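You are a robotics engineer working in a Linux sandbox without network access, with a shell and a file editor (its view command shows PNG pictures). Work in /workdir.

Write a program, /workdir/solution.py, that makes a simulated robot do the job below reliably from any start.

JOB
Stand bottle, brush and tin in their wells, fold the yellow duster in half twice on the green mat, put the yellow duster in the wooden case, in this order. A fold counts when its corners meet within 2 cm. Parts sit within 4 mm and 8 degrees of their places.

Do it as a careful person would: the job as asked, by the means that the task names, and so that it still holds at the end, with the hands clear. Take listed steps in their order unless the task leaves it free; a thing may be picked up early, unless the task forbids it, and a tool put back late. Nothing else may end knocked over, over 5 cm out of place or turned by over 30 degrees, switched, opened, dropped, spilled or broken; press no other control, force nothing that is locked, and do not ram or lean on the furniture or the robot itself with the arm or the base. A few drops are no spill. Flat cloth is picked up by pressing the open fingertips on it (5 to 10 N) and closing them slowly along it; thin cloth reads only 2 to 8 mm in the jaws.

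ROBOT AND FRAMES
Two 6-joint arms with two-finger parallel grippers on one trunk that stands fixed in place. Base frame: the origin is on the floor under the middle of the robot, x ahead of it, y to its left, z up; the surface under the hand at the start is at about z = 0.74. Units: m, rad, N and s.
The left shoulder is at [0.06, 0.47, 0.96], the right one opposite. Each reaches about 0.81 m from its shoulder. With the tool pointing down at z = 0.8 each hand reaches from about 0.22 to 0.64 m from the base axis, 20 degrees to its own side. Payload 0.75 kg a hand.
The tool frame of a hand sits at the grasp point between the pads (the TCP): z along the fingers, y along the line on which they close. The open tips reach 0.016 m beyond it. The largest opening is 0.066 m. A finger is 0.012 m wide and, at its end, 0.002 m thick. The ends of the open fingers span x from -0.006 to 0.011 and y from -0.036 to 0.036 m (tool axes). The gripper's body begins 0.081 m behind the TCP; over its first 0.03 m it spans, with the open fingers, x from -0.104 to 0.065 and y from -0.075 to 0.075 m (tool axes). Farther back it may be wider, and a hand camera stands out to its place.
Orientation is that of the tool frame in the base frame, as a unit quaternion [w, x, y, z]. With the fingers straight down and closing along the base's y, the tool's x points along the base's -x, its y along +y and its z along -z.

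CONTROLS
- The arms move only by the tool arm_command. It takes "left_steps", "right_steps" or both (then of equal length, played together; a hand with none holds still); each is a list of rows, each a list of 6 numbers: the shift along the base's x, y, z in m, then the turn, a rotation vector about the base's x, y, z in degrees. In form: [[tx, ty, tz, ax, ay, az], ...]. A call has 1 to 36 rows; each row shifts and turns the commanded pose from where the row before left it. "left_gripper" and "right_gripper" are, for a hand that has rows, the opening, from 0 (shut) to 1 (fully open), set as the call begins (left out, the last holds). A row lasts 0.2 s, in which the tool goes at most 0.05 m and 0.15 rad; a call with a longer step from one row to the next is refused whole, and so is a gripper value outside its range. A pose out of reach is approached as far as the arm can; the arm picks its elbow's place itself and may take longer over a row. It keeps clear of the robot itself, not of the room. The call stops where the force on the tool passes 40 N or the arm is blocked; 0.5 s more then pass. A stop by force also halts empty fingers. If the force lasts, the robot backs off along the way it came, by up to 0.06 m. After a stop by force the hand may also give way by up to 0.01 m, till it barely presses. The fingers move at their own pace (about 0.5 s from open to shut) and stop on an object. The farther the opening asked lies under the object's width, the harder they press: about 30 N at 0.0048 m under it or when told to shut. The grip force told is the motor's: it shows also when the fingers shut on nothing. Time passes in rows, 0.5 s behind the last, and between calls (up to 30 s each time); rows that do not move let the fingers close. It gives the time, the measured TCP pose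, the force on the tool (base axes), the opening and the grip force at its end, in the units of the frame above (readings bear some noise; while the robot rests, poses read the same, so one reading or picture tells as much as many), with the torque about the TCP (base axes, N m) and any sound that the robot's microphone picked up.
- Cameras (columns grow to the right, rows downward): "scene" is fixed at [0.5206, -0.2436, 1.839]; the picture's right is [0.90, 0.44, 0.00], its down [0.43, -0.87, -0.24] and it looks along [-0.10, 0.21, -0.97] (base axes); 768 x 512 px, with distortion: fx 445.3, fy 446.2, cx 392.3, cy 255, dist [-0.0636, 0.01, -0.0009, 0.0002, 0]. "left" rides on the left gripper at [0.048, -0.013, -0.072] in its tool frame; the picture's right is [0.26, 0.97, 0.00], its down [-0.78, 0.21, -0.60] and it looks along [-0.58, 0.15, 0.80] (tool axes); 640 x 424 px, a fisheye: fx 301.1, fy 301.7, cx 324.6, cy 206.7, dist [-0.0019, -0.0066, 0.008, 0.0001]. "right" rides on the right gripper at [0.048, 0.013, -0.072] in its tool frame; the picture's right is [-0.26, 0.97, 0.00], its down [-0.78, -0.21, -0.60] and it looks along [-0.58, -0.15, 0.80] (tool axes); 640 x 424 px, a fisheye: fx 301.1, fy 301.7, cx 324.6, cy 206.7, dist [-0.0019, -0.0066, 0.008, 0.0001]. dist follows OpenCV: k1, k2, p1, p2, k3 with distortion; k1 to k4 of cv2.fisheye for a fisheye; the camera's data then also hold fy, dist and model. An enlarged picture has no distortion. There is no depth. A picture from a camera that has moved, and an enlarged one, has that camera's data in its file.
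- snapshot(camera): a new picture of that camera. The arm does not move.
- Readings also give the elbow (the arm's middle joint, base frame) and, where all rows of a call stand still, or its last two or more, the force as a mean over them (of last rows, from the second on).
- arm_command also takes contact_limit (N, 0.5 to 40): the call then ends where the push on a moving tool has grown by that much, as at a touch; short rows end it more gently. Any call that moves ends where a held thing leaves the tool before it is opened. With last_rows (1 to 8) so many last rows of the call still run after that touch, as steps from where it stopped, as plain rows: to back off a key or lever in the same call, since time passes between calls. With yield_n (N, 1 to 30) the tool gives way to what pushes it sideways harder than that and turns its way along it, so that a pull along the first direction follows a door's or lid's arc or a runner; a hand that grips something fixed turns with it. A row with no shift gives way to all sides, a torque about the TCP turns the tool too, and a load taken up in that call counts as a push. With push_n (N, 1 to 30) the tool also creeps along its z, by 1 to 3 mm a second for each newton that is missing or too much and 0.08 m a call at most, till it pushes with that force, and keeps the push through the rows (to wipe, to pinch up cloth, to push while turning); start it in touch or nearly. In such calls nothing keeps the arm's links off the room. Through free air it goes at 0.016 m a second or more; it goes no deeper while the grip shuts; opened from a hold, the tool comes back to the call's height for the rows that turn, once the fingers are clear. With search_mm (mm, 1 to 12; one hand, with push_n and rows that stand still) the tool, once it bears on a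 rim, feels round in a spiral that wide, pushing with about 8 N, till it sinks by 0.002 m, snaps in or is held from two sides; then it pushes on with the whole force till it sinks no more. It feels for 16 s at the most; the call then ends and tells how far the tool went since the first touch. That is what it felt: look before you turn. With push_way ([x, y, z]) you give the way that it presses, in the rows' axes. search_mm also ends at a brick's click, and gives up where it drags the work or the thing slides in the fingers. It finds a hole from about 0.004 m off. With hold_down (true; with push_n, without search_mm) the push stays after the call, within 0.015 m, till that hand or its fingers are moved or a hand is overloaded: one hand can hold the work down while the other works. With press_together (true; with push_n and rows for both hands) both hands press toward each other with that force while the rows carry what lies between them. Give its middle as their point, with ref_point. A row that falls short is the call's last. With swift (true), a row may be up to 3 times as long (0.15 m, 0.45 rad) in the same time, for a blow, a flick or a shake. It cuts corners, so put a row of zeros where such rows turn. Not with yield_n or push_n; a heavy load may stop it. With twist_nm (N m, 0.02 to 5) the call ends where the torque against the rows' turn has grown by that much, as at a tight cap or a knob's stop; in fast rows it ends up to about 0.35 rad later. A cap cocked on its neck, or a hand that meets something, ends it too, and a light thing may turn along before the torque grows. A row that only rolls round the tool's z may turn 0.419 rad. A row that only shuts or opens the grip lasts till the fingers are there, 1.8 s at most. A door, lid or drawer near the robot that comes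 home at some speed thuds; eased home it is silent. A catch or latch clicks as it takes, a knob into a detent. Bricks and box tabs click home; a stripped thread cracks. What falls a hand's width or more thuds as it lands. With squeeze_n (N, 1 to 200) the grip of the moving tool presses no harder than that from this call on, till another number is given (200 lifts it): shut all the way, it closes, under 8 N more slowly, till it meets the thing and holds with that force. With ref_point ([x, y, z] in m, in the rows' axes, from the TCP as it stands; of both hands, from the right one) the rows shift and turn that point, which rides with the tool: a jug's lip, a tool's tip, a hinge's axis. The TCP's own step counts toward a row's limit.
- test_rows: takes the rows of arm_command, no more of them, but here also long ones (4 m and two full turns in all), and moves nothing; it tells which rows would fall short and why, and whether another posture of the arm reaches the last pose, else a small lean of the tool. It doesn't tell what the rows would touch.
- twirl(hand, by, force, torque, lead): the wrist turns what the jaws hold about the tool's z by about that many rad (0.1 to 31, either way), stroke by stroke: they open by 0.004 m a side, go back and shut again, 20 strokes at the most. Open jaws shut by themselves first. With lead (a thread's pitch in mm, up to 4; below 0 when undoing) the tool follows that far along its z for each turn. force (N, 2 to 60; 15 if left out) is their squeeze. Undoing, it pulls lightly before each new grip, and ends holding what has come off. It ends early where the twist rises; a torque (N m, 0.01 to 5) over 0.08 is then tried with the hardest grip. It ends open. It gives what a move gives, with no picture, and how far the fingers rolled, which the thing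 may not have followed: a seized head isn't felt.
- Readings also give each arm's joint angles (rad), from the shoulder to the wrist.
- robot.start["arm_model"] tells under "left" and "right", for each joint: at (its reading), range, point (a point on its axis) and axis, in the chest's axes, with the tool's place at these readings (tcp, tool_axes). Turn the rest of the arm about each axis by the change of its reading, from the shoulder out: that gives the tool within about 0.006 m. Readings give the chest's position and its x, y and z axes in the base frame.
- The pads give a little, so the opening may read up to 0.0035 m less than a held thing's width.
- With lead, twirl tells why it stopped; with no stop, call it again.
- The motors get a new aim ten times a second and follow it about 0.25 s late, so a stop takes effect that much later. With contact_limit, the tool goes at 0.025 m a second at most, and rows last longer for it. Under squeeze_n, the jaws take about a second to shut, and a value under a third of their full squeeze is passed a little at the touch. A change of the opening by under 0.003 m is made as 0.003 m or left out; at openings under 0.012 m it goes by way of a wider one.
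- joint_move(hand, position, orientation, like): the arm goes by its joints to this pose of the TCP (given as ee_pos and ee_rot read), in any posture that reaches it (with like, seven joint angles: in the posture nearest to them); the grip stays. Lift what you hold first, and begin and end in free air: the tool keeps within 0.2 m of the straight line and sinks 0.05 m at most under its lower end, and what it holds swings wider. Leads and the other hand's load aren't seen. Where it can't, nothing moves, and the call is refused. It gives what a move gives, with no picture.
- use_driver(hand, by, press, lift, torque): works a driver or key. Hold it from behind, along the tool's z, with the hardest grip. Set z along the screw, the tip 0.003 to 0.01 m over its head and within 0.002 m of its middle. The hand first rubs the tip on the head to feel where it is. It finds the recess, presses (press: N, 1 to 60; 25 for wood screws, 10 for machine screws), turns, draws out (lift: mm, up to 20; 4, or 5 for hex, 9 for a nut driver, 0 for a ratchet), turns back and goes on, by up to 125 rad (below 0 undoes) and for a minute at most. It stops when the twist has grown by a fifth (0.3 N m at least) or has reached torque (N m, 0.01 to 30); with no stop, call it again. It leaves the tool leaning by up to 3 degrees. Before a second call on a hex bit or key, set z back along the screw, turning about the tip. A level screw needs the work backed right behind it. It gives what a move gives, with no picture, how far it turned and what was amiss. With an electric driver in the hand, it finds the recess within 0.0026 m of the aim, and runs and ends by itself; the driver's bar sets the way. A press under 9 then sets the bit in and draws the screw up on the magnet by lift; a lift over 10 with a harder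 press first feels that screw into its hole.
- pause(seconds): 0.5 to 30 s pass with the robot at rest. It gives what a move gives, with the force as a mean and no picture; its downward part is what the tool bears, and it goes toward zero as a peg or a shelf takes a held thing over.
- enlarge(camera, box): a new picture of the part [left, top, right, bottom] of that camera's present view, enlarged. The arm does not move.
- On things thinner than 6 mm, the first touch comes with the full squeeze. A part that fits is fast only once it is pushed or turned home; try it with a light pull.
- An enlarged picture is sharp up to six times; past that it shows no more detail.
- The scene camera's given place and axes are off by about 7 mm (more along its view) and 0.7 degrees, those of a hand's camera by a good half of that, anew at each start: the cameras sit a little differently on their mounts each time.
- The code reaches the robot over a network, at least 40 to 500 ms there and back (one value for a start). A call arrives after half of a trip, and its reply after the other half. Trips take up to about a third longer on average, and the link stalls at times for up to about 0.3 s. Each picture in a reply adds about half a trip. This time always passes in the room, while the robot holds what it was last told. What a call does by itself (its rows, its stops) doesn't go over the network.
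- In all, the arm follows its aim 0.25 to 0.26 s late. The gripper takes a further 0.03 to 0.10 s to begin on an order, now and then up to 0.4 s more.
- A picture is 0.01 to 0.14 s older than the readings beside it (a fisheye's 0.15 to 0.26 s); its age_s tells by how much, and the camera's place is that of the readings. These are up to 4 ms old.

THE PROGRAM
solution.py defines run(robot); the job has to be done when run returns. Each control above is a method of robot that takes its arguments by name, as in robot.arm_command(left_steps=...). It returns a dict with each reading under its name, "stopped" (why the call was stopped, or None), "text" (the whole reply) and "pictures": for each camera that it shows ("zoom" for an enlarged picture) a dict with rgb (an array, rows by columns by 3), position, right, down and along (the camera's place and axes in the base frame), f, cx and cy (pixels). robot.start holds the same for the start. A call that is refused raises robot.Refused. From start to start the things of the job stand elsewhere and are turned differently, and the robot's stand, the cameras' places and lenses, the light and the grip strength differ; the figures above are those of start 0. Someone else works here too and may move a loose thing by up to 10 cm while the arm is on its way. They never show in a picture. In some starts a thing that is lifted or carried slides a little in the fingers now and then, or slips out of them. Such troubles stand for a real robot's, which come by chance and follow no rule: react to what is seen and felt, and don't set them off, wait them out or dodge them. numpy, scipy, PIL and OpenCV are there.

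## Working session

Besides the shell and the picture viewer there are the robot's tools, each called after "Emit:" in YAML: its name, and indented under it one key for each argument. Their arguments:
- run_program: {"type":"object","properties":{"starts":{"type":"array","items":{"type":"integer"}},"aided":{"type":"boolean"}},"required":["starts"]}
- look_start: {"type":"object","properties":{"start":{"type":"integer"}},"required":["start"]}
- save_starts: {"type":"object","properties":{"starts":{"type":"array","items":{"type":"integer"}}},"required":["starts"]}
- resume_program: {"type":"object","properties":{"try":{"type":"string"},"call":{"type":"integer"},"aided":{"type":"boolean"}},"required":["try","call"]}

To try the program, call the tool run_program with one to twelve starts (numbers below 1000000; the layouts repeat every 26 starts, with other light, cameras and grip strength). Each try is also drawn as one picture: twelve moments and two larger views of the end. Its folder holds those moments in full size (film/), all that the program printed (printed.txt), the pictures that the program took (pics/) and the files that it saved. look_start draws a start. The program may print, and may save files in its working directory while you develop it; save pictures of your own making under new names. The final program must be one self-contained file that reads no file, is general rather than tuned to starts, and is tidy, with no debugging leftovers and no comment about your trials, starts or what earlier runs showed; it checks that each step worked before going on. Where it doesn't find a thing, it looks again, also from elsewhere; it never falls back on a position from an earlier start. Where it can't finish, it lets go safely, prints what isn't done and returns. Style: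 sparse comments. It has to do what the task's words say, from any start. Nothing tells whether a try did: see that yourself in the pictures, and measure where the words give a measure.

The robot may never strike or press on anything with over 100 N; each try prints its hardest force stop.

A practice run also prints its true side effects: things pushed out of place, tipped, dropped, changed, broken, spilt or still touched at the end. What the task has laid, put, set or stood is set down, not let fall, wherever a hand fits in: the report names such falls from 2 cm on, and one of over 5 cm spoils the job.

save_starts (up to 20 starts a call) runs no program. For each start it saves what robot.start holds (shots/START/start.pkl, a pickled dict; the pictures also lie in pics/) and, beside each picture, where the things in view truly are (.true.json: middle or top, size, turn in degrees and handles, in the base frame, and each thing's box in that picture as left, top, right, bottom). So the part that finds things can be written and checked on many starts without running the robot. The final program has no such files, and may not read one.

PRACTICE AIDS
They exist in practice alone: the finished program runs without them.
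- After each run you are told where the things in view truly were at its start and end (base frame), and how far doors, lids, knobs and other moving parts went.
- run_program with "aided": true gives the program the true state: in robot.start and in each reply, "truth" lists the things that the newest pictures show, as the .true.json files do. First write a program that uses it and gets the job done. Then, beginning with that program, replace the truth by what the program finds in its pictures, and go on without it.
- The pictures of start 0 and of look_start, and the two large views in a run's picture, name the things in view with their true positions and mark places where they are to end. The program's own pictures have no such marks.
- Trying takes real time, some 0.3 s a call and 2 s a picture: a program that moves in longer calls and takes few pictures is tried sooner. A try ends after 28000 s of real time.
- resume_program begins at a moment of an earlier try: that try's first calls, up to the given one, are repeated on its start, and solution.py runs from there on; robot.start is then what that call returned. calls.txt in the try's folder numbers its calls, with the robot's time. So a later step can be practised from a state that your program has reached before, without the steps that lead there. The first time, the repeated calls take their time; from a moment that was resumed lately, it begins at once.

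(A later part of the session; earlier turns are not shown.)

```bash
cd /workdir; for f in cl6.py cl7.py cl8.py cl9.py e24.py base.py lg.py zm.sh film.py mont.py; do echo "#### $f"; cat $f; done
```

```text
#### cl6.py
def tipz(a,side):
    P=a.pose; t=P@np.array([[.0035,s*a.width/2,.016] for s in (1,-1)]); t=t[np.argsort(-(t@side))]; return (t[:,2]-TABLE)*1e3
def level_roll(rig,a,at,inward,op):
    z=[]
    for r,i in ((9,1),(-4,0)):
        P=at(r); a.follow([P+UP*.016,P+UP*.008],.006,free=False,grips={a:op}); press(rig,[a],5); z.append(tipz(a,inward)[i])
    a.follow([P+UP*.014],.01,free=False); print('tips',np.round(z,1)); return (z[1]-z[0])/1e3
def edge_take(rig,a,E,inward,h,outer,inner,f,extra=.0007,shift=1,film=False,steps=4):
    op=outer+inner
    def at(t,r): return reach_pose(a,E+inward*(inner-op/2+shift*op*t/2),h,0,roll_for(h,-inward,r))
    a.follow([at(0,9)+UP*.02],grips={a:op}); a.rebase()
    dz=level_roll(rig,a,lambda r:at(0,r),inward,op)+extra
    roll=lambda t: np.degrees(np.clip(dz/max(op*(1-t),.02),-.2,.2))
    a.rebase(); a.follow([at(0,roll(0))+UP*.012,at(0,roll(0))+UP*.005],.005); press(rig,[a],f); z=a.aim.p[2]-at(0,roll(0)).p[2]; out=[tipz(a,inward)]
    for t in np.linspace(0,1,steps+1)[1:]:
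        if film: a.look()
        rig.play({a:a.line([at(t,roll(t))+UP*z],.02)[-1:]*3},grips={a:op*(1-t)},push_n=f,push_way=[0,0,-1],squeeze_n=200); out.append(tipz(a,inward))
    a.grip(0,1); print('etake',np.round(out,1).tolist(),a.width,((a.pose@TIP-E)@inward*1e3).round()); return E+inward*(inner-op/2+shift*op/2)
def heights(rig,tag): truth(rig,rig.left,''); print(tag,((rig.true[:,2]-TABLE)*1e3).round().astype(int).tolist())
def carry_edge(rig,T,e1,e2,home,lat,inner,f):
    L=rig.left; k=np.array([T(i) for i in range(4)]); m=k.mean(0); d1,d2=(k-m)@e1,(k-m)@e2
    if np.ptp(d1)>.04 or np.ptp(d2)>.04: return
    E=m+e1*d1.min()+e2*(d2.max()+lat); h=wrap(heading(e1)+np.pi/2+.9,np.pi)-.9
    rig.travel({L:reach_pose(L,E+e1*.02,h)+UP*.05},grips={L:.06},rest=1); L.look()
    p=edge_take(rig,L,E,e1,h,.009,inner,f)
    dg=unit(e1+e2); turn=wrap(-np.pi/4-heading(dg)); n=.165; g=flat(-np.pi/4); o=home+[-.092,.065,.005]+rot_z(turn)@(p-m)
    carry(rig,L,[(p+UP*.05,h)],.008,False,0); heights(rig,'z4')
    t=h+turn; carry(rig,L,[(p+dg*.03+UP*.12,h),(p+UP*(n+.05),h),(o+g*(n-.02)+UP*(n+.05),t)],.02,True,0)
    carry(rig,L,[(o+g*(n-.03)+UP*(n-.01),t),(o+g*(n-.09)+UP*(n-.05),t),(o+g*.02+UP*.04,t),(o+UP*.008,t)],.02,True,0)
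    out=-rot_z(turn)@e1
    for w in (.015,.04): L.follow([reach_pose(L,o+UP*.008+out*w/2,t)],.01,grips={L:w})
    L.follow([L.aim+UP*.07],.015); aside(rig,L); zs(rig,home+[-.02,0,0],[.12,.12,0],'CASE')
def edge_take(rig,a,E,inward,h,outer,inner,f,roll=2,shift=.6):
    op=outer+inner; p=E+inward*(inner-op/2); P=reach_pose(a,p,h,0,roll_for(h,-inward,roll))
    near(rig,{a:P},{a:op}); press(rig,[a],f,hold_down=True); z=tipz(a,inward)
    d=inward*shift*op/2; rows=[list(map(float,np.r_[d/5,0,0,0]))]*5+[[0]*6]*3
    kw={a.side+'_gripper':0,'push_n':f,'push_way':[0,0,-1]}
    rig.state=rig.robot.arm_command(**{a.side+'_steps':rows},squeeze_n=30,**kw); a.command=a.command+d; a.q=inverse(a.side,a.aim+d); w=a.width
    if w>.01: rig.state=rig.robot.arm_command(**{a.side+'_steps':rows[-3:]},squeeze_n=200,**kw)
    print('etake',z.round(1),tipz(a,inward).round(1),w,a.width,((a.pose@TIP-E)@inward*1e3).round()); return p+d
def carry_edge(rig,T,e1,e2,home,lat,inner,f,roll):
    L=rig.left; k=np.array([T(i) for i in range(4)]); m=k.mean(0); d1,d2=(k-m)@e1,(k-m)@e2
    if np.ptp(d1)>.04 or np.ptp(d2)>.04: return
    E=m+e1*d1.min()+e2*(d2.max()+lat); h=wrap(heading(e1)+np.pi/2+.9,np.pi)-.9
    rig.travel({L:reach_pose(L,E+e1*.02,h)+UP*.05},grips={L:.06},rest=1); E=hand_sight(L).edge(E,-e1)
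    p=edge_take(rig,L,E,e1,h,.007,inner,f,roll); L.look()
    turn=wrap(-np.pi/2-heading(e1)); n=.145-inner; g=-Y; o=home+[-.095,.073,.005]+rot_z(turn)@(E+e1*inner-m)
    carry(rig,L,[(p+UP*.05,h)],.008,False,0); heights(rig,'z4')
    t=h+turn; carry(rig,L,[(p+e1*.04+UP*.1,h),(p+e1*.06+UP*(n+.07),h),(o+g*(n-.01)+UP*(n+.07),t)],.02,True,0)
    carry(rig,L,[(o+g*(n-.01)+UP*(n+.01),t),(o+g*(n-.05)+UP*(n-.02),t),(o+g*.015+UP*.04,t),(o+UP*.012,t)],.015,True,0); L.look()
    L.grip(.03,3); L.look(); L.follow([L.aim-g*.035+UP*.004,L.aim-g*.045+UP*.05],.01); aside(rig,L); zs(rig,home+[-.02,0,0],[.12,.12,0],'CASE'); errs(rig,'e3',np.pi/2,[(0,3),(1,3),(2,3)])
def fold1(rig,d=.022,mode=0):
    L,R=rig.arms; q=np.pi/4
    A,B,C,D=k=Sight(zs(rig,[.5,-.15,TABLE],[.3,.35,0],'')).quad(); gauge=(k-rig.true).mean(0)*[1,1,0]
    T=lambda i: at_height(rig.true[i].reshape(-1,3).mean(0)+gauge,TABLE)
    yaw=heading(D-A+C-B); H=[Hold(L,A,-q,-q,[-.1,.1],d),Hold(R,B,q,q,[-.1,-.1],d)]; take(rig,H,yaw,.15)
    P=Pair(rig,H,yaw); y=-q; o=np.array([.355,.063,TABLE]); P.drape(yaw,o,y,.253-d*.7); zs(rig,o+flat(y)*.06,[.2,.2,.05],'')
    m=T([2,3]); y=heading(np.cross(T(3)-T(2),UP)); u=flat(y)
    P.go([(m+u*.09+UP*.09,y),(m+u*.025+UP*.04,y)],.015); truth(rig,L,''); R.look(); K=T(3),T(2); k0=rig.true
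    P.go([(T([2,3])+UP*.02,y)],.01); z=[.005,.014,.005][mode]
    [a.rebase() for a in rig.arms]; both(rig,{h.arm:[h.pose(k+UP*z,y)] for h,k in zip(H,K)},.006); truth(rig,L,''); R.look(); errs(rig,'held',y,[(0,3),(1,2)])
    print('tip',[((h.arm.pose@TIP-h.pose(k+UP*z,y)@TIP)@rot_z(y)*1e3).round().astype(int).tolist() for h,k in zip(H,K)])
    op=2*d+.006 if mode<2 else .02; rig.play({a:[a.q]*4 for a in rig.arms},grips={a:op for a in rig.arms}); truth(rig,L,''); R.look(); errs(rig,'open',y,[(0,3),(1,2)])
    both(rig,{h.arm:[h.arm.aim-flat(y+h.inward)*.004+UP*.02,h.arm.aim+UP*.06] for h in H},.01)
    aside(rig); s=Sight(zs(rig,o+flat(y)*.06,[.18,.18,0],'FOLD1'),low=(.17,-.6),high=(.8,.19)); errs(rig,'e1',y,[(0,3),(1,2)])
    print('moved',((rig.true-k0)[[3,2]]@rot_z(y)*1e3)[:,:2].round().astype(int).tolist())
    c=s.outline; k=np.array([c[(c@flat(y+np.radians(a))).argmax()] for a in (135,-135,-45,45)])
    return k,T
#### cl7.py
def raw(rig,a,d,n,rest=0,**kw):
    rig.state=rig.robot.arm_command(**{a.side+'_steps':[list(map(float,np.r_[d/n,0,0,0]))]*n+[[0]*6]*rest},**kw)
    a.command=a.command+d; a.q=inverse(a.side,a.aim+d)
    if rig.state['stopped']: print('STOP',rig.state['stopped']); a.resync()
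def jog(rig,a,E,inward,run,op=.045,f=2,tilt=0):
    """push with the fingers' edges till they stand at E"""
    h=wrap(heading(inward)-heading(E-SHOULDER[a.side]),np.pi)+heading(E-SHOULDER[a.side]); fwd=np.sign(flat(h)@inward)
    P=reach_pose(a,E-inward*(run+.005),h,tilt*fwd)
    rig.travel({a:P+UP*.05},grips={a:op}); near(rig,{a:P},{}); press(rig,[a],f,hold_down=True)
    kw=dict(push_n=f,push_way=[0,0,-1],hold_down=True)
    raw(rig,a,inward*run,int(run/.004)+1,1,**kw)
    for _ in range(2):
        left=(E-a.pose@TIP)@inward-.005
        if left>.0015: raw(rig,a,inward*left,int(left/.004)+1,1,**kw)
    a.look(); z=tipz(a,inward).round(1); left=(E-a.pose@TIP)@inward-.005
    a.resync(); a.follow([a.pose-inward*.006+UP*.008,a.pose-inward*.012+UP*.05],.015,free=False); return z,round(left*1e3)
def settle2(rig,goals,tries=2,within=.002):
    for _ in range(tries):
        if max(norm(a.pose.p-P.p) for a,P in goals.items())<within: break
        [a.rebase() for a in goals]; both(rig,{a:[P] for a,P in goals.items()},.008)
def fold1(rig,d=.022,over=0,wide=.003,short=.008):
    L,R=rig.arms; q=np.pi/4
    A,B,C,D=k=Sight(zs(rig,[.5,-.15,TABLE],[.3,.35,0],'')).quad(); gauge=(k-rig.true).mean(0)*[1,1,0]
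    T=lambda i: at_height(rig.true[i].reshape(-1,3).mean(0)+gauge,TABLE)
    yaw=heading(D-A+C-B); H=[Hold(L,A,-q,-q,[-.1,.1],d),Hold(R,B,q,q,[-.1,-.1],d)]; take(rig,H,yaw,.15)
    P=Pair(rig,H,yaw); y=-q; o=np.array([.355,.063,TABLE]); P.drape(yaw,o,y,.253-d*.7); zs(rig,o+flat(y)*.06,[.2,.2,.05],'')
    m=T([2,3]); y=heading(np.cross(T(3)-T(2),UP)); u=flat(y); s=np.cross(UP,u)
    P.go([(m+u*.09+UP*.09,y),(m+u*.025+UP*.04,y)],.015); truth(rig,L,''); K=T(3)-u*(over-short)+s*wide,T(2)-u*over-s*wide; k0=rig.true
    P.go([(T([2,3])-u*over+UP*.018,y)],.01)
    settle2(rig,{h.arm:h.pose(k+UP*.014,y) for h,k in zip(H,K)})
    [a.rebase() for a in rig.arms]; both(rig,{h.arm:[h.pose(k+UP*.006,y)] for h,k in zip(H,K)},.006)
    print('tip',[((h.arm.pose@TIP-h.pose(k+UP*.006,y)@TIP)@rot_z(y)*1e3).round().astype(int).tolist() for h,k in zip(H,K)])
    rig.play({a:[a.q]*4 for a in rig.arms},grips={a:.02 for a in rig.arms})
    both(rig,{h.arm:[h.arm.aim-flat(y+h.inward)*.004+UP*.02,h.arm.aim+UP*.06] for h in H},.01)
    aside(rig); zs(rig,o+flat(y)*.06,[.18,.18,0],'FOLD1'); errs(rig,'e1',y,[(0,3),(1,2)])
    return T,u,s,y,o
def glide(rig,a,poses,**kw):
    rows=[]
    for P,Q in zip(poses,poses[1:]):
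        g=P.gap(Q); rows.append(list(map(float,np.r_[g[:3],np.degrees(g[3:])]))); a.command=a.command.nudged(g); a.q=inverse(a.side,a.aim.nudged(g))
    rig.state=rig.robot.arm_command(**{a.side+'_steps':rows},**kw)
    if rig.state['stopped']: print('STOP',rig.state['stopped']); a.resync()
def close_on(rig,a,poses,f):
    kw={a.side+'_gripper':0,'push_n':f,'push_way':[0,0,-1]}
    glide(rig,a,poses+poses[-1:]*3,squeeze_n=30,**kw)
    if a.width>.012: print('stall',a.width); glide(rig,a,poses[-1:]*4,squeeze_n=200,**kw)
def edge_take(rig,a,E,inward,h,outer,inner,f,roll,roll2,shift):
    op=outer+inner; p=E+inward*(inner-op/2)
    at=lambda t:reach_pose(a,p+inward*shift*op/2*t,h,0,roll_for(h,-inward,roll+(roll2-roll)*t))+UP*np.sin(np.radians(roll))*op/2*(1-t)
    near(rig,{a:at(0)},{a:op}); press(rig,[a],f,hold_down=True); z=tipz(a,inward)
    close_on(rig,a,[at(t) for t in np.linspace(0,1,5)],f); a.resync()
    print('etake',z.round(1),tipz(a,inward).round(1),a.width,((a.pose@TIP-E)@inward*1e3).round()); return at_height(a.pose@TIP,TABLE)
def corner_take(rig,a,K,h,depth,more,f):
    P=reach_pose(a,K+flat(h)*depth,h,0); near(rig,{a:P},{a:.066}); press(rig,[a],f,hold_down=True); z=tipz(a,X)
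    close_on(rig,a,[P+flat(h)*more*t for t in np.linspace(0,1,5)],f); a.resync()
    print('ctake',z.round(1),tipz(a,X).round(1),a.width,((a.pose@TIP-K)@flat(h)*1e3).round()); return at_height(a.pose@TIP,TABLE)
def fold2(rig,T,take,lat=.048,inner=.034,side=.005,ahead=0):
    L=rig.left; s=unit(T([0,3])-T([1,2])); v=np.cross(s,UP); h=heading(v); E=T([1,2])+v*lat; G=T([0,3]); k0=rig.true
    rig.travel({L:reach_pose(L,E+s*.02,h)+UP*.05},grips={L:.06},rest=1); E=hand_sight(L).edge(E,-s); cut=(T([1,2])-E)@s
    p=edge_take(rig,L,E,s,h,.008,inner,*take); L.look()
    carry(rig,L,[(p+UP*.015,h)],.008,False,0); b=G+v*(lat+side)-s*(inner-cut-ahead); r=(b-p)@s/2
    P=[(p+(b-p)*(1-np.cos(t*np.pi))/2+UP*(.014+(r-.03)*np.sin(t*np.pi)),h) for t in np.linspace(0,1,9)[1:]]
    carry(rig,L,P,.015,True,0); L.settle(reach_pose(L,*P[-1]),.002,2); truth(rig,L,''); errs(rig,'held',heading(s),[(0,3),(1,3),(2,3)])
    L.follow([L.aim+s*.03],.008,grips={L:.066}); L.look(); L.follow([L.aim+s*.02+UP*.008,L.aim+s*.04+UP*.05],.01); aside(rig)
    zs(rig,G+(v-s)*.06,[.11,.11,0],'FOLD2'); errs(rig,'e2',heading(s),[(0,3),(1,3),(2,3)]); print('Dmoved',((rig.true-k0)[3]@rot_z(heading(s))*1e3).round())
    return s,v
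def carry_case(rig,T,e1,e2,home,corner,take):
    L=rig.left; k=np.array([T(i) for i in range(4)]); m=k.mean(0); d1,d2=(k-m)@e1,(k-m)@e2
    if np.ptp(d1)>.05 or np.ptp(d2)>.05: return
    turn=wrap(-np.pi/2-heading(e1)); R=rot_z(turn)
    if corner:
        K=m+e1*d1.min()+e2*d2.min(); g0=unit(e1+e2); h=wrap(heading(g0)+.9,np.pi)-.9
        if flat(h)@g0<0: h+=np.pi*(1 if h<0 else -1)
        rig.travel({L:reach_pose(L,K+g0*.024,h)+UP*.05},grips={L:.066},rest=1); L.look(); p=ref=corner_take(rig,L,K,h,.024,*take); n=.15
    else:
        E=m+e1*d1.min()+e2*(d2.max()+.04); h=wrap(heading(e1)+np.pi/2+.9,np.pi)-.9; g0=e1; inner=.045
        rig.travel({L:reach_pose(L,E+e1*.02,h)+UP*.05},grips={L:.06},rest=1); E=hand_sight(L).edge(E,-e1)
        p=edge_take(rig,L,E,e1,h,.008,inner,*take); ref=E+e1*inner; n=.1
    L.look(); g=R@g0; o=home+[-.095,.073,.005]+R@(ref-m); t=h+turn
    carry(rig,L,[(p+UP*.05,h)],.008,False,0); heights(rig,'z4')
    carry(rig,L,[(p+g0*.04+UP*.1,h),(p+g0*.06+UP*(n+.07),h),(o+g*(n-.01)+UP*(n+.07),t)],.02,True,0)
    carry(rig,L,[(o+g*(n-.01)+UP*(n+.01),t),(o+g*(n-.05)+UP*(n-.02),t),(o+g*.015+UP*.04,t),(o+UP*.01,t)],.015,True,0); L.look()
    if corner: L.grip(.03,3); L.look(); L.follow([L.aim-g*.004+UP*.02,L.aim+UP*.06],.01)
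    else: L.follow([L.aim-g*.025],.008,grips={L:.06}); L.look(); L.follow([L.aim+UP*.06],.01)
    aside(rig,L); zs(rig,home+[-.02,0,0],[.12,.12,0],'CASE'); errs(rig,'e3',np.pi/2,[(0,3),(1,3),(2,3)])
def close_on(rig,a,poses,depth,op):
    P=poses[0]; a.rebase(); a.follow([P+UP*.035,P+UP*.014],.03,grips={a:op}); a.follow([P+UP*.012,P+UP*.004],.004); a.rebase()
    f0=a.reading('force')[2]; S=a.pose; glide(rig,a,[S.toward(P-UP*depth,t) for t in (0,.33,.67,1,1,1)]); z=tipz(a,poses[-1].R[:,1]); f1=a.reading('force')[2]
    kw={a.side+'_gripper':0}
    glide(rig,a,poses+poses[-1:]*3,squeeze_n=30,**kw)
    if a.width>.012: print('stall',a.width); glide(rig,a,poses[-1:]*4,squeeze_n=200,**kw)
    print('take',z.round(1),tipz(a,X).mean().round(1),'F',f0,f1,a.reading('force')[2],a.width); a.resync()
def edge_take(rig,a,E,inward,h,outer,inner,depth,roll,roll2,shift):
    op=outer+inner; p=E+inward*(inner-op/2)
    at=lambda t:reach_pose(a,p+inward*shift*op/2*t,h,0,roll_for(h,-inward,roll+(roll2-roll)*t))+UP*np.sin(np.radians(roll))*op/2*(1-t)
    close_on(rig,a,[at(t) for t in np.linspace(0,1,5)],depth,op)
    print(((a.pose@TIP-E)@inward*1e3).round()); return at_height(a.pose@TIP,TABLE)
def corner_take(rig,a,K,h,depth,more,f):
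    P=reach_pose(a,K+flat(h)*depth,h,0)
    close_on(rig,a,[P+flat(h)*more*t for t in np.linspace(0,1,5)],f,.066)
    print(((a.pose@TIP-K)@flat(h)*1e3).round()); return at_height(a.pose@TIP,TABLE)
#### cl8.py
def tips(a,inward):
    t=a.pose@np.array([[.0035,s*a.width/2,.016] for s in (1,-1)]); return t[np.argsort(-(t@inward))]
def side_shot(rig,R,p,r=.04):
    pic=Picture(rig.state['pictures']['right']) if 0 else rig.cam
    rig.robot.enlarge(camera=R.side,box=pic.box(cube(p,[r,r,.015])*1.0))
def step_take(rig,a,E,inward,h,outer,inner,depth,roll,lead,film=None,n=6,ramp=0):
    op=outer+inner; at=lambda r:reach_pose(a,E+inward*(inner-op/2),h,0,roll_for(h,-inward,r))+UP*np.sin(np.radians(abs(roll)))*op/2; P=at(roll)
    a.rebase(); a.follow([P+UP*.035,P+UP*.014],.03,grips={a:op}); a.follow([P+UP*.012,P+UP*.004],.004); a.rebase()
    f0=np.array(a.reading('force')); S=a.pose; glide(rig,a,[S.toward(P-UP*depth,t) for t in (0,.33,.67,1,1,1)]); ref=tips(a,inward)[0]@inward; out=[]
    def note():
        t=tips(a,inward); f=np.array(a.reading('force'))-f0; y=a.pose.R[:,1]*np.sign(a.pose.R[:,1]@inward)
        out.append('%d,%d z%.1f r%.1f F%d,%d'%(*((t-E)@inward*1e3).round(),(t[1,2]-TABLE)*1e3,np.degrees(y[2]),f@inward,f[2]))
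        if film: film()
    note(); raw(rig,a,inward*lead,2,1)
    for i,w in enumerate(np.linspace(op,0,n+1)[1:]):
        d=inward*(op/n/2*(i<n-1)+.7*np.clip(ref-tips(a,inward)[0]@inward,-.006,.006)); Q=at(roll+ramp/n)
        glide(rig,a,[P,P.toward(Q,.5)+d/2,Q+d,Q+d],squeeze_n=200,**{a.side+'_gripper':w/FULL_OPEN}); note()
    print('take',' / '.join(out),a.width); a.resync(); return at_height(a.pose@TIP,TABLE)
def flip2(rig,T,p,E,s,v,lat,inner,cut,side=.005,ahead=0):
    L=rig.left; h=heading(v); G=T([0,3]); k0=rig.true
    carry(rig,L,[(p+UP*.015,h)],.008,False,0); truth(rig,L,''); errs(rig,'lift',heading(s),[(0,3),(1,2)]); b=G+v*(lat+side)-s*(inner-cut-ahead); r=(b-p)@s/2
    P=[(p+(b-p)*(1-np.cos(t*np.pi))/2+UP*(.014+(r-.03)*np.sin(t*np.pi)),h) for t in np.linspace(0,1,9)[1:]]
    carry(rig,L,P,.015,True,0); L.settle(reach_pose(L,*P[-1]),.002,2); truth(rig,L,''); errs(rig,'held',heading(s),[(0,3),(1,3),(2,3)])
    L.follow([L.aim+s*.03],.008,grips={L:.066}); L.look(); L.follow([L.aim+s*.02+UP*.008,L.aim+s*.04+UP*.05],.01); aside(rig)
    zs(rig,G+(v-s)*.06,[.11,.11,0],'FOLD2'); errs(rig,'e2',heading(s),[(0,3),(1,3),(2,3)])
def low_drag(rig,T,e1,e2,home,more,z):
    L=rig.left; k=np.array([T(i) for i in range(4)]); m=k.mean(0); d1,d2=(k-m)@e1,(k-m)@e2
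    if np.ptp(d1)>.05 or np.ptp(d2)>.05: return
    turn=wrap(-np.pi/2-heading(e1)); R=rot_z(turn); K=m+e1*d1.min()+e2*d2.min(); g0=unit(e1+e2); h=heading(g0)
    rig.travel({L:reach_pose(L,K+g0*.024,h)+UP*.05},grips={L:.066},rest=1); L.look(); p=corner_take(rig,L,K,h,.024,more,.008); L.look()
    o=home+[-.095,.073,.005]+R@(p-m); t=h+turn
    carry(rig,L,[(p+UP*z,h)],.008,False,0); heights(rig,'z4')
    carry(rig,L,[(o+[.06,-.15,z],h+turn*.2),(o+[.04,-.06,z],h+turn*.7),(o+[.01,-.012,z*.5],t),(o+UP*.01,t)],.015,True,0); L.look()
    L.grip(.04,3); L.look(); L.follow([L.aim-R@g0*.004+UP*.02,L.aim+UP*.06],.01)
    aside(rig,L); zs(rig,home+[-.02,0,0],[.12,.12,0],'CASE'); errs(rig,'e3',np.pi/2,[(0,3),(1,3),(2,3)])
#### cl9.py
def lowest(P): return (P@SKIN[:81])[:,2].min()-TABLE
def scoop_at(rig,a,P,op,depth=.004,more=np.zeros(3)):
    a.rebase(); a.follow([P+UP*.035,P+UP*.014],.03,grips={a:op}); a.follow([P+UP*.012,P+UP*.004],.004); a.rebase()
    f0=a.reading('force')[2]; S=a.pose; glide(rig,a,[S.toward(P-UP*depth,t) for t in (0,.33,.67,1,1,1)]); z=(a.pose@TIP)[2]-TABLE; f1=a.reading('force')[2]
    for _ in range(3):
        glide(rig,a,[P+more*t for t in (0,.25,.5,.75,1,1,1,1)],squeeze_n=30,**{a.side+'_gripper':0})
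        if a.width<.012: break
        more=more*0
    print('scoop z%.1f F%.0f w%.4f'%(z*1e3,f1-f0,a.width)); a.resync(); return at_height(a.pose@TIP,TABLE)
def tilt_flip_path(p,e,s,v,R0,R1,high,out,z1,n=10):
    P=[]
    for t in np.linspace(0,1,n+1)[1:]:
        R=Pose(p,R0).toward(Pose(p,R1),min(1,t*1.15)).R; q=p+(e-p)*(1-np.cos(t*np.pi))/2+(UP*high-v*out)*np.sin(t*np.pi)+UP*(.012+(z1-.012)*t); Q=Pose(q-R@TIP,R)
        P.append(Q+UP*max(0,.012-lowest(Q)))
    return P
def fold1(rig,d=.022,over=0,wide=.003,short=.008,o=np.array([.385,.05,TABLE])):
    L,R=rig.arms; q=np.pi/4
    A,B,C,D=k=Sight(zs(rig,[.5,-.15,TABLE],[.3,.35,0],'')).quad(); gauge=(k-rig.true).mean(0)*[1,1,0]
    T=lambda i: at_height(rig.true[i].reshape(-1,3).mean(0)+gauge,TABLE)
    yaw=heading(D-A+C-B); H=[Hold(L,A,-q,-q,[-.1,.1],d),Hold(R,B,q,q,[-.1,-.1],d)]; take(rig,H,yaw,.15)
    P=Pair(rig,H,yaw); y=-q; P.drape(yaw,o,y,.253-d*.7); zs(rig,o+flat(y)*.06,[.2,.2,.05],'')
    m=T([2,3]); y=heading(np.cross(T(3)-T(2),UP)); u=flat(y); s=np.cross(UP,u)
    P.go([(m+u*.09+UP*.09,y),(m+u*.025+UP*.04,y)],.015); truth(rig,L,''); K=T(3)-u*(over-short)+s*wide,T(2)-u*over-s*(wide+.005); k0=rig.true
    P.go([(T([2,3])-u*over+UP*.018,y)],.01)
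    settle2(rig,{h.arm:h.pose(k+UP*.014,y) for h,k in zip(H,K)})
    [a.rebase() for a in rig.arms]; both(rig,{h.arm:[h.pose(k+UP*.006,y)] for h,k in zip(H,K)},.006)
    rig.play({a:[a.q]*4 for a in rig.arms},grips={a:.02 for a in rig.arms})
    both(rig,{h.arm:[h.arm.aim-flat(y+h.inward)*.004+UP*.02,h.arm.aim+UP*.06] for h in H},.01)
    aside(rig); zs(rig,o+flat(y)*.06,[.18,.18,0],'FOLD1'); errs(rig,'e1',y,[(0,3),(1,2)])
    return T,u,s,y,o
#### e24.py
def ends(s,v,kind,t0):
    R0=tool_axes(heading(s+v),t0)
    return R0,[tool_axes(heading(s-v),-.8),rot(-v*np.sign(np.cross(v,UP)@s)*-1*1.45)@R0][kind]
def run(robot):
    rig,case=surveyed(robot); L,R=rig.arms
    V=[2,8,10,3,13,22,28,34,36,29,39,48].index(START)
    kind=V%2; high,out=[(.115,0),(.085,.03),(.125,-.02)][V//2%3]; two=V//6; print('variant',V,kind,high,out,two)
    home=np.array([.44,.37,TABLE]); slide(rig,case,home); aside(rig)
    T,v,s,y,o=fold1(rig,.022,0,.003,0)
    s=unit(T([0,3])-T([1,2])); v=np.cross(s,UP); g=unit(s+v); K=T([1,2]); G=T([0,3]); d=.022; R0,R1=ends(s,v,kind,.75)
    rig.travel({L:reach_pose(L,K+g*d,heading(g),.3)+UP*.05},grips={L:.064},rest=1); k=hand_sight(L).corner(K,-g); K=K if k is None else k
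    P=Pose(K+g*d-R0@TIP,R0); L.follow([P+UP*.04]); p=scoop_at(rig,L,P,.064); L.follow([P+UP*.012],.008,free=False)
    path=tilt_flip_path(p,G-unit(s-v)*.02,s,v,R0,R1,high,out,.015)
    if two:
        g=unit(s-v); F0=K+v*.128; Q=tip_pose(F0+g*.02,heading(-g),-.5); rig.travel({R:Q+UP*.05-g*.04},grips={R:.06}); R.follow([Q+UP*.04],rest=1)
        k=hand_sight(R).corner(F0,-g,.045); pr=(F0 if k is None else k)+g*.018; Q=tip_pose(pr,heading(-g),-.5); scoop_at(rig,R,Q,.06); R.follow([Q+UP*.012],.008,free=False)
        pathR=[leaning(R,P@TIP+v*(.1-.01*i/7)+s*.004*i,heading(-g)+.11*i,v*.55) for i,P in enumerate(path[:7])]
        print('clear',min(clearances(a,b).min() for a,b in zip(path,pathR)).round(3)); [a.rebase() for a in rig.arms]
        both(rig,{L:path[:7],R:pathR},.015); R.follow([R.aim+v*.02],.01,grips={R:.05}); R.follow([R.aim+v*.04+UP*.04]); path=path[7:]
    else: L.follow(path[:5],.015); path=path[5:]
    rig.travel({R:tip_pose(G+v*.2-s*.1+UP*.08,heading(-v),.4)},grips={R:.066},rest=1); R.look()
    L.follow(path,.015); truth(rig,L,''); errs(rig,'held',heading(s),[(0,3),(1,3),(2,3)]); print('tip',((L.pose@TIP-T(3))@rot_z(heading(s))*1e3).round()); R.look()
    L.grip(.05,4); R.look(); Q=L.aim; L.follow([Q-Q.R[:,2]*.03,Q-Q.R[:,2]*.06+UP*.04],.01); R.look(); aside(rig)
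    zs(rig,G+(v-s)*.06,[.11,.11,0],'FOLD2'); errs(rig,'e2',heading(s),[(0,3),(1,3),(2,3)])
#### base.py
for _f in sorted(__import__('glob').glob('src/[a-y]_*.py'))+['dev.py']: exec(open('/workdir/'+_f).read())
np.set_printoptions(linewidth=200,suppress=True,precision=4)
def draw(pic,shape,pose,hidden=None,im=None,k=1):
    if im is None: im=cv2.resize(pic.rgb,None,fx=k,fy=k,interpolation=cv2.INTER_CUBIC)
    pts,uv,n,step=seen_edges(pic,shape,pose,hidden)
    if len(uv)==0: return im
    off=match_edges(cv2.GaussianBlur(pic.rgb.astype(np.float32),(0,0),.7),uv,n,step,2.5)
    for p,o in zip(uv,off): cv2.circle(im,tuple(np.round(((p+.5)*k-.5)*8).astype(int)),9,(0,255,255) if abs(o)<1 else (255,0,255),-1,cv2.LINE_AA,3)
    return im
def sheet(ims,cols,w,out='v/a.png'):
    ims=[cv2.resize(i,(w,int(i.shape[0]*w/i.shape[1])),interpolation=cv2.INTER_AREA) for i in ims]; rows=[]
    for i in range(0,len(ims),cols):
        r=ims[i:i+cols]; h=max(x.shape[0] for x in r); R=np.zeros((h,w*cols,3),np.uint8)
        for j,x in enumerate(r): R[:x.shape[0],j*w:(j+1)*w]=x
        rows.append(R)
    cv2.imwrite(out,np.vstack(rows)[...,::-1])
#### lg.py
import sys,re,glob,os
run=sys.argv[1]; skip=tuple(sys.argv[2].split(',')) if len(sys.argv)>2 else ('@',)
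rows=[]
for d in glob.glob(f'runs/{run}_start*'):
    out=[]
    for l in open(d+'/log.txt'):
        l=l.strip()
        if ' top ' in l: l=re.sub(r' w \[.*\]\] top 0\.',' z',l).replace(' open','')
        if l.startswith(skip): continue
        l=l.replace(', ',',').replace('],[',';').replace('[','').replace(']','')
        out.append(l[:230] if not l.startswith('STOP') else l[:45])
    m=re.search(r'variant (\d+)',' '.join(out)); rows.append((int(m.group(1)) if m else 0,d.split('start')[1]+' '+'|'.join(out)))
for _,r in sorted(rows): print(r)
#### zm.sh
# zm.sh RUN "idx list (from the end, 1=last)" cols width starts...
r=$1; ix=$2; c=$3; w=$4; shift 4; f=""
for i in $ix; do for s in "$@"; do f="$f $(ls runs/${r}_start$s/pics/*zoom.png | tail -$i | head -1)"; done; done
python3 mont.py v/a.png $c $w $f
#### film.py
import sys,glob,json,cv2,numpy as np
run,w=sys.argv[1],int(sys.argv[2]); rows=[]
for s in sys.argv[3:]:
    fs=[f for f in sorted(glob.glob(f'runs/{run}_start{s}/pics/*zoom.png')) if json.load(open(f[:-3]+'json'))['position'][2]<1.3]
    ims=[cv2.imread(f) for f in fs]; ims=[cv2.resize(((i/255.)**.6*255).astype(np.uint8),(w,w*2//3),interpolation=cv2.INTER_AREA) for i in ims]
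    cv2.putText(ims[0],s,(3,12),0,.45,(255,0,255),1); rows.append(ims)
n=max(map(len,rows)); cv2.imwrite('v/a.png',np.vstack([np.hstack(r+[r[0]*0]*(n-len(r))) for r in rows]))
#### mont.py
import sys
from PIL import Image, ImageDraw
def mont(out, files, cols=3, w=512):
    ims=[Image.open(f).convert('RGB') for f in files]
    ims=[im.resize((w,int(im.height*w/im.width)),Image.LANCZOS) for im in ims]
    rows=[ims[i:i+cols] for i in range(0,len(ims),cols)]
    H=sum(max(im.height for im in r) for r in rows)
    W=Image.new('RGB',(w*cols,H)); y=0; k=0
    for r in rows:
        for i,im in enumerate(r):
            ImageDraw.Draw(im).text((4,4),files[k].split('/')[-1],fill=(255,0,255)); k+=1
            W.paste(im,(i*w,y))
        y+=max(im.height for im in r)
    W.save(out)
if __name__=='__main__':
    mont(sys.argv[1],sys.argv[4:],int(sys.argv[2]),int(sys.argv[3]))
```

View /workdir/start0/pics/000_scene.png

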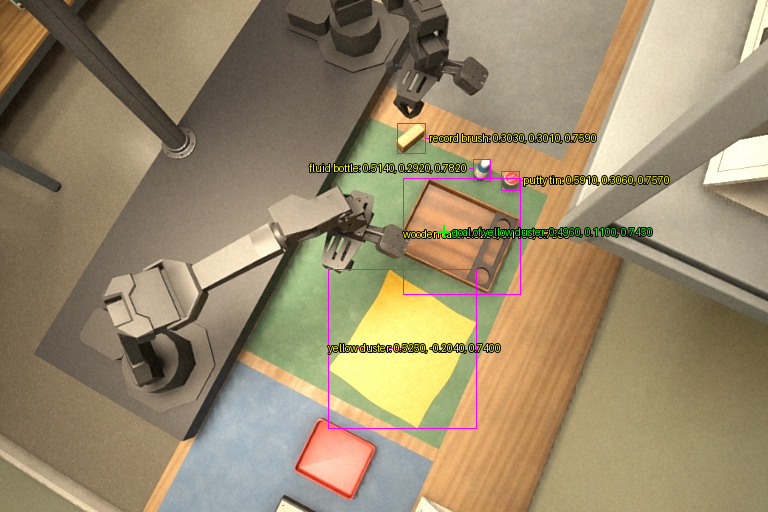

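```bash
cd /workdir; python3 lg.py 032 "out,w ,tip" | cut -c1-420; f=""; for s in 10 3 36 48; do f="$f $(ls runs/032_start$s/pics/*right.png | tail -4) $(ls runs/032_start$s/pics/*zoom.png | tail -1)"; done; python3 mont.py v/a.png 5 380 $f
```

```text
2 variant 0 0 0.115 0 0|FOLD1 z759 0.53 AD 10 BC 4 max 287|e1 -7,-7,2;4,0,1|scoop z5.0 F7 w0.0032|held -2,8,1;-10,-16,49;-4,-17,50|FOLD2 z778 0.27 AD 9 BC 30 max 47|e2 -1,9,0;20,29,19;-8,36,28
8 variant 1 1 0.115 0 0|FOLD1 z758 0.53 AD 6 BC 14 max 287|e1 4,-4,2;14,3,1|scoop z3.5 F2 w0.0022|held 0,-1,1;7,-25,41;0,-22,52|FOLD2 z778 0.26 AD 1 BC 28 max 73|e2 -1,-1,1;55,-47,13;49,-20,6
10 variant 2 0 0.085 0.03 0|FOLD1 z759 0.54 AD 12 BC 6 max 289|e1 -2,-12,3;6,0,1|scoop z4.6 F8 w0.0086|held -4,3,1;-6,-17,47;-1,-17,47|FOLD2 z772 0.26 AD 5 BC 2 max 35|e2 -4,3,0;22,22,13;20,22,12
3 variant 3 1 0.085 0.03 0|FOLD1 z757 0.54 AD 12 BC 16 max 289|e1 12,1,0;-5,13,8|STOP stopped in row 1 (left hand): the force |scoop z2.1 F7 w0.0046|held 1,-4,1;-3,-15,34;6,-13,39|FOLD2 z776 0.26 AD 4 BC 4 max 32|e2 0,-4,1;21,-6,20;23,-4,22
13 variant 4 0 0.125 -0.02 0|FOLD1 z759 0.53 AD 11 BC 10 max 292|e1 11,1,3;0,10,2|scoop z4.0 F8 w0.0023|held 4,0,0;-1,-31,40;7,-26,45|FOLD2 z789 0.24 AD 3 BC 22 max 50|e2 3,0,0;11,5,41;-10,4,48
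22 variant 5 1 0.125 -0.02 0|FOLD1 z757 0.53 AD 12 BC 14 max 289|e1 3,2,12;-2,14,1|STOP stopped in row 1 (left hand): the force |scoop z6.6 F5 w0.0084|held 4,0,5;-20,-25,103;-25,-19,109|FOLD2 z772 0.25 AD 7 BC 7 max 65|e2 4,0,6;46,-47,1;48,-40,0
28 variant 6 0 0.115 0 1|FOLD1 z757 0.53 AD 5 BC 11 max 293|e1 4,2,2;0,11,3|scoop z9.9 F-0 w0.0016|STOP stopped in row 1 (right hand): the force|scoop z2.7 F18 w0.0019|clear 0.043|held -3,9,1;-3,-8,43;-55,-89,5|FOLD2 z787 0.25 AD 10 BC 127 max 127|e2 -2,10,1;8,21,3;-55,-89,6
34 variant 7 1 0.115 0 1|stall 0.002,0.041|FOLD1 z761 0.53 AD 21 BC 13 max 290|e1 7,-8,18;7,9,4|scoop z1.9 F-0 w0.0072|STOP stopped in row 1 (right hand): the force|scoop z2.2 F13 w0.0000|clear 0.052|held -6,0,17;5,-8,39;7,-6,45|FOLD2 z788 0.24 AD 16 BC 4 max 41|e2 -6,2,15;34,-5,8;33,-1,8
36 variant 8 0 0.085 0.03 1|STOP stopped in row 3 (right hand): the held |FOLD1 z787 0.29 AD 35 BC 179 max 179|e1 6,33,-10;-39,174,0|scoop z4.7 F2 w0.0035
29 variant 9 1 0.085 0.03 1|FOLD1 z77 0.5 AD 3 BC 11 max 288|e1 1,0,3;-1,11,4|STOP stopped in row 1 (left hand): the force |scoop z2.1 F5 w0.0050|scoop z3.2 F12 w0.0026|clear 0.052|held 1,-3,1;-3,2,51;-3,1,55|FOLD2 z787 0.26 AD 3 BC 64 max 64|e2 0,-2,2;38,17,18;-26,12,18
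39 variant 10 0 0.125 -0.02 1|FOLD1 z759 0.53 AD 8 BC 5 max 287|e1 -4,-6,4;-3,4,1|scoop z4.0 F8 w0.0063|STOP stopped in row 1 (right hand): the force|scoop z4.5 F17 w0.0000|clear 0.043|held -4,6,2;-6,-21,39;1,-18,45|FOLD2 z77 0.26 AD 7 BC 25 max 48|e2 -4,6,1;37,-3,23;24,18,23
48 variant 11 1 0.125 -0.02 1|FOLD1 z76 0.52 AD 27 BC 11 max 290|e1 -17,-18,9;4,0,10|STOP stopped in row 1 (left hand): the force |scoop z4.3 F8 w0.0023|STOP stopped in row 1 (right hand): the force|scoop z3.2 F19 w0.0018|clear 0.052|held -17,16,9;-12,4,33;-7,5,37|FOLD2 z764 0.32 AD 24 BC 24 max 80|e2 -16,15,9;64,12,5;46,11,21
```

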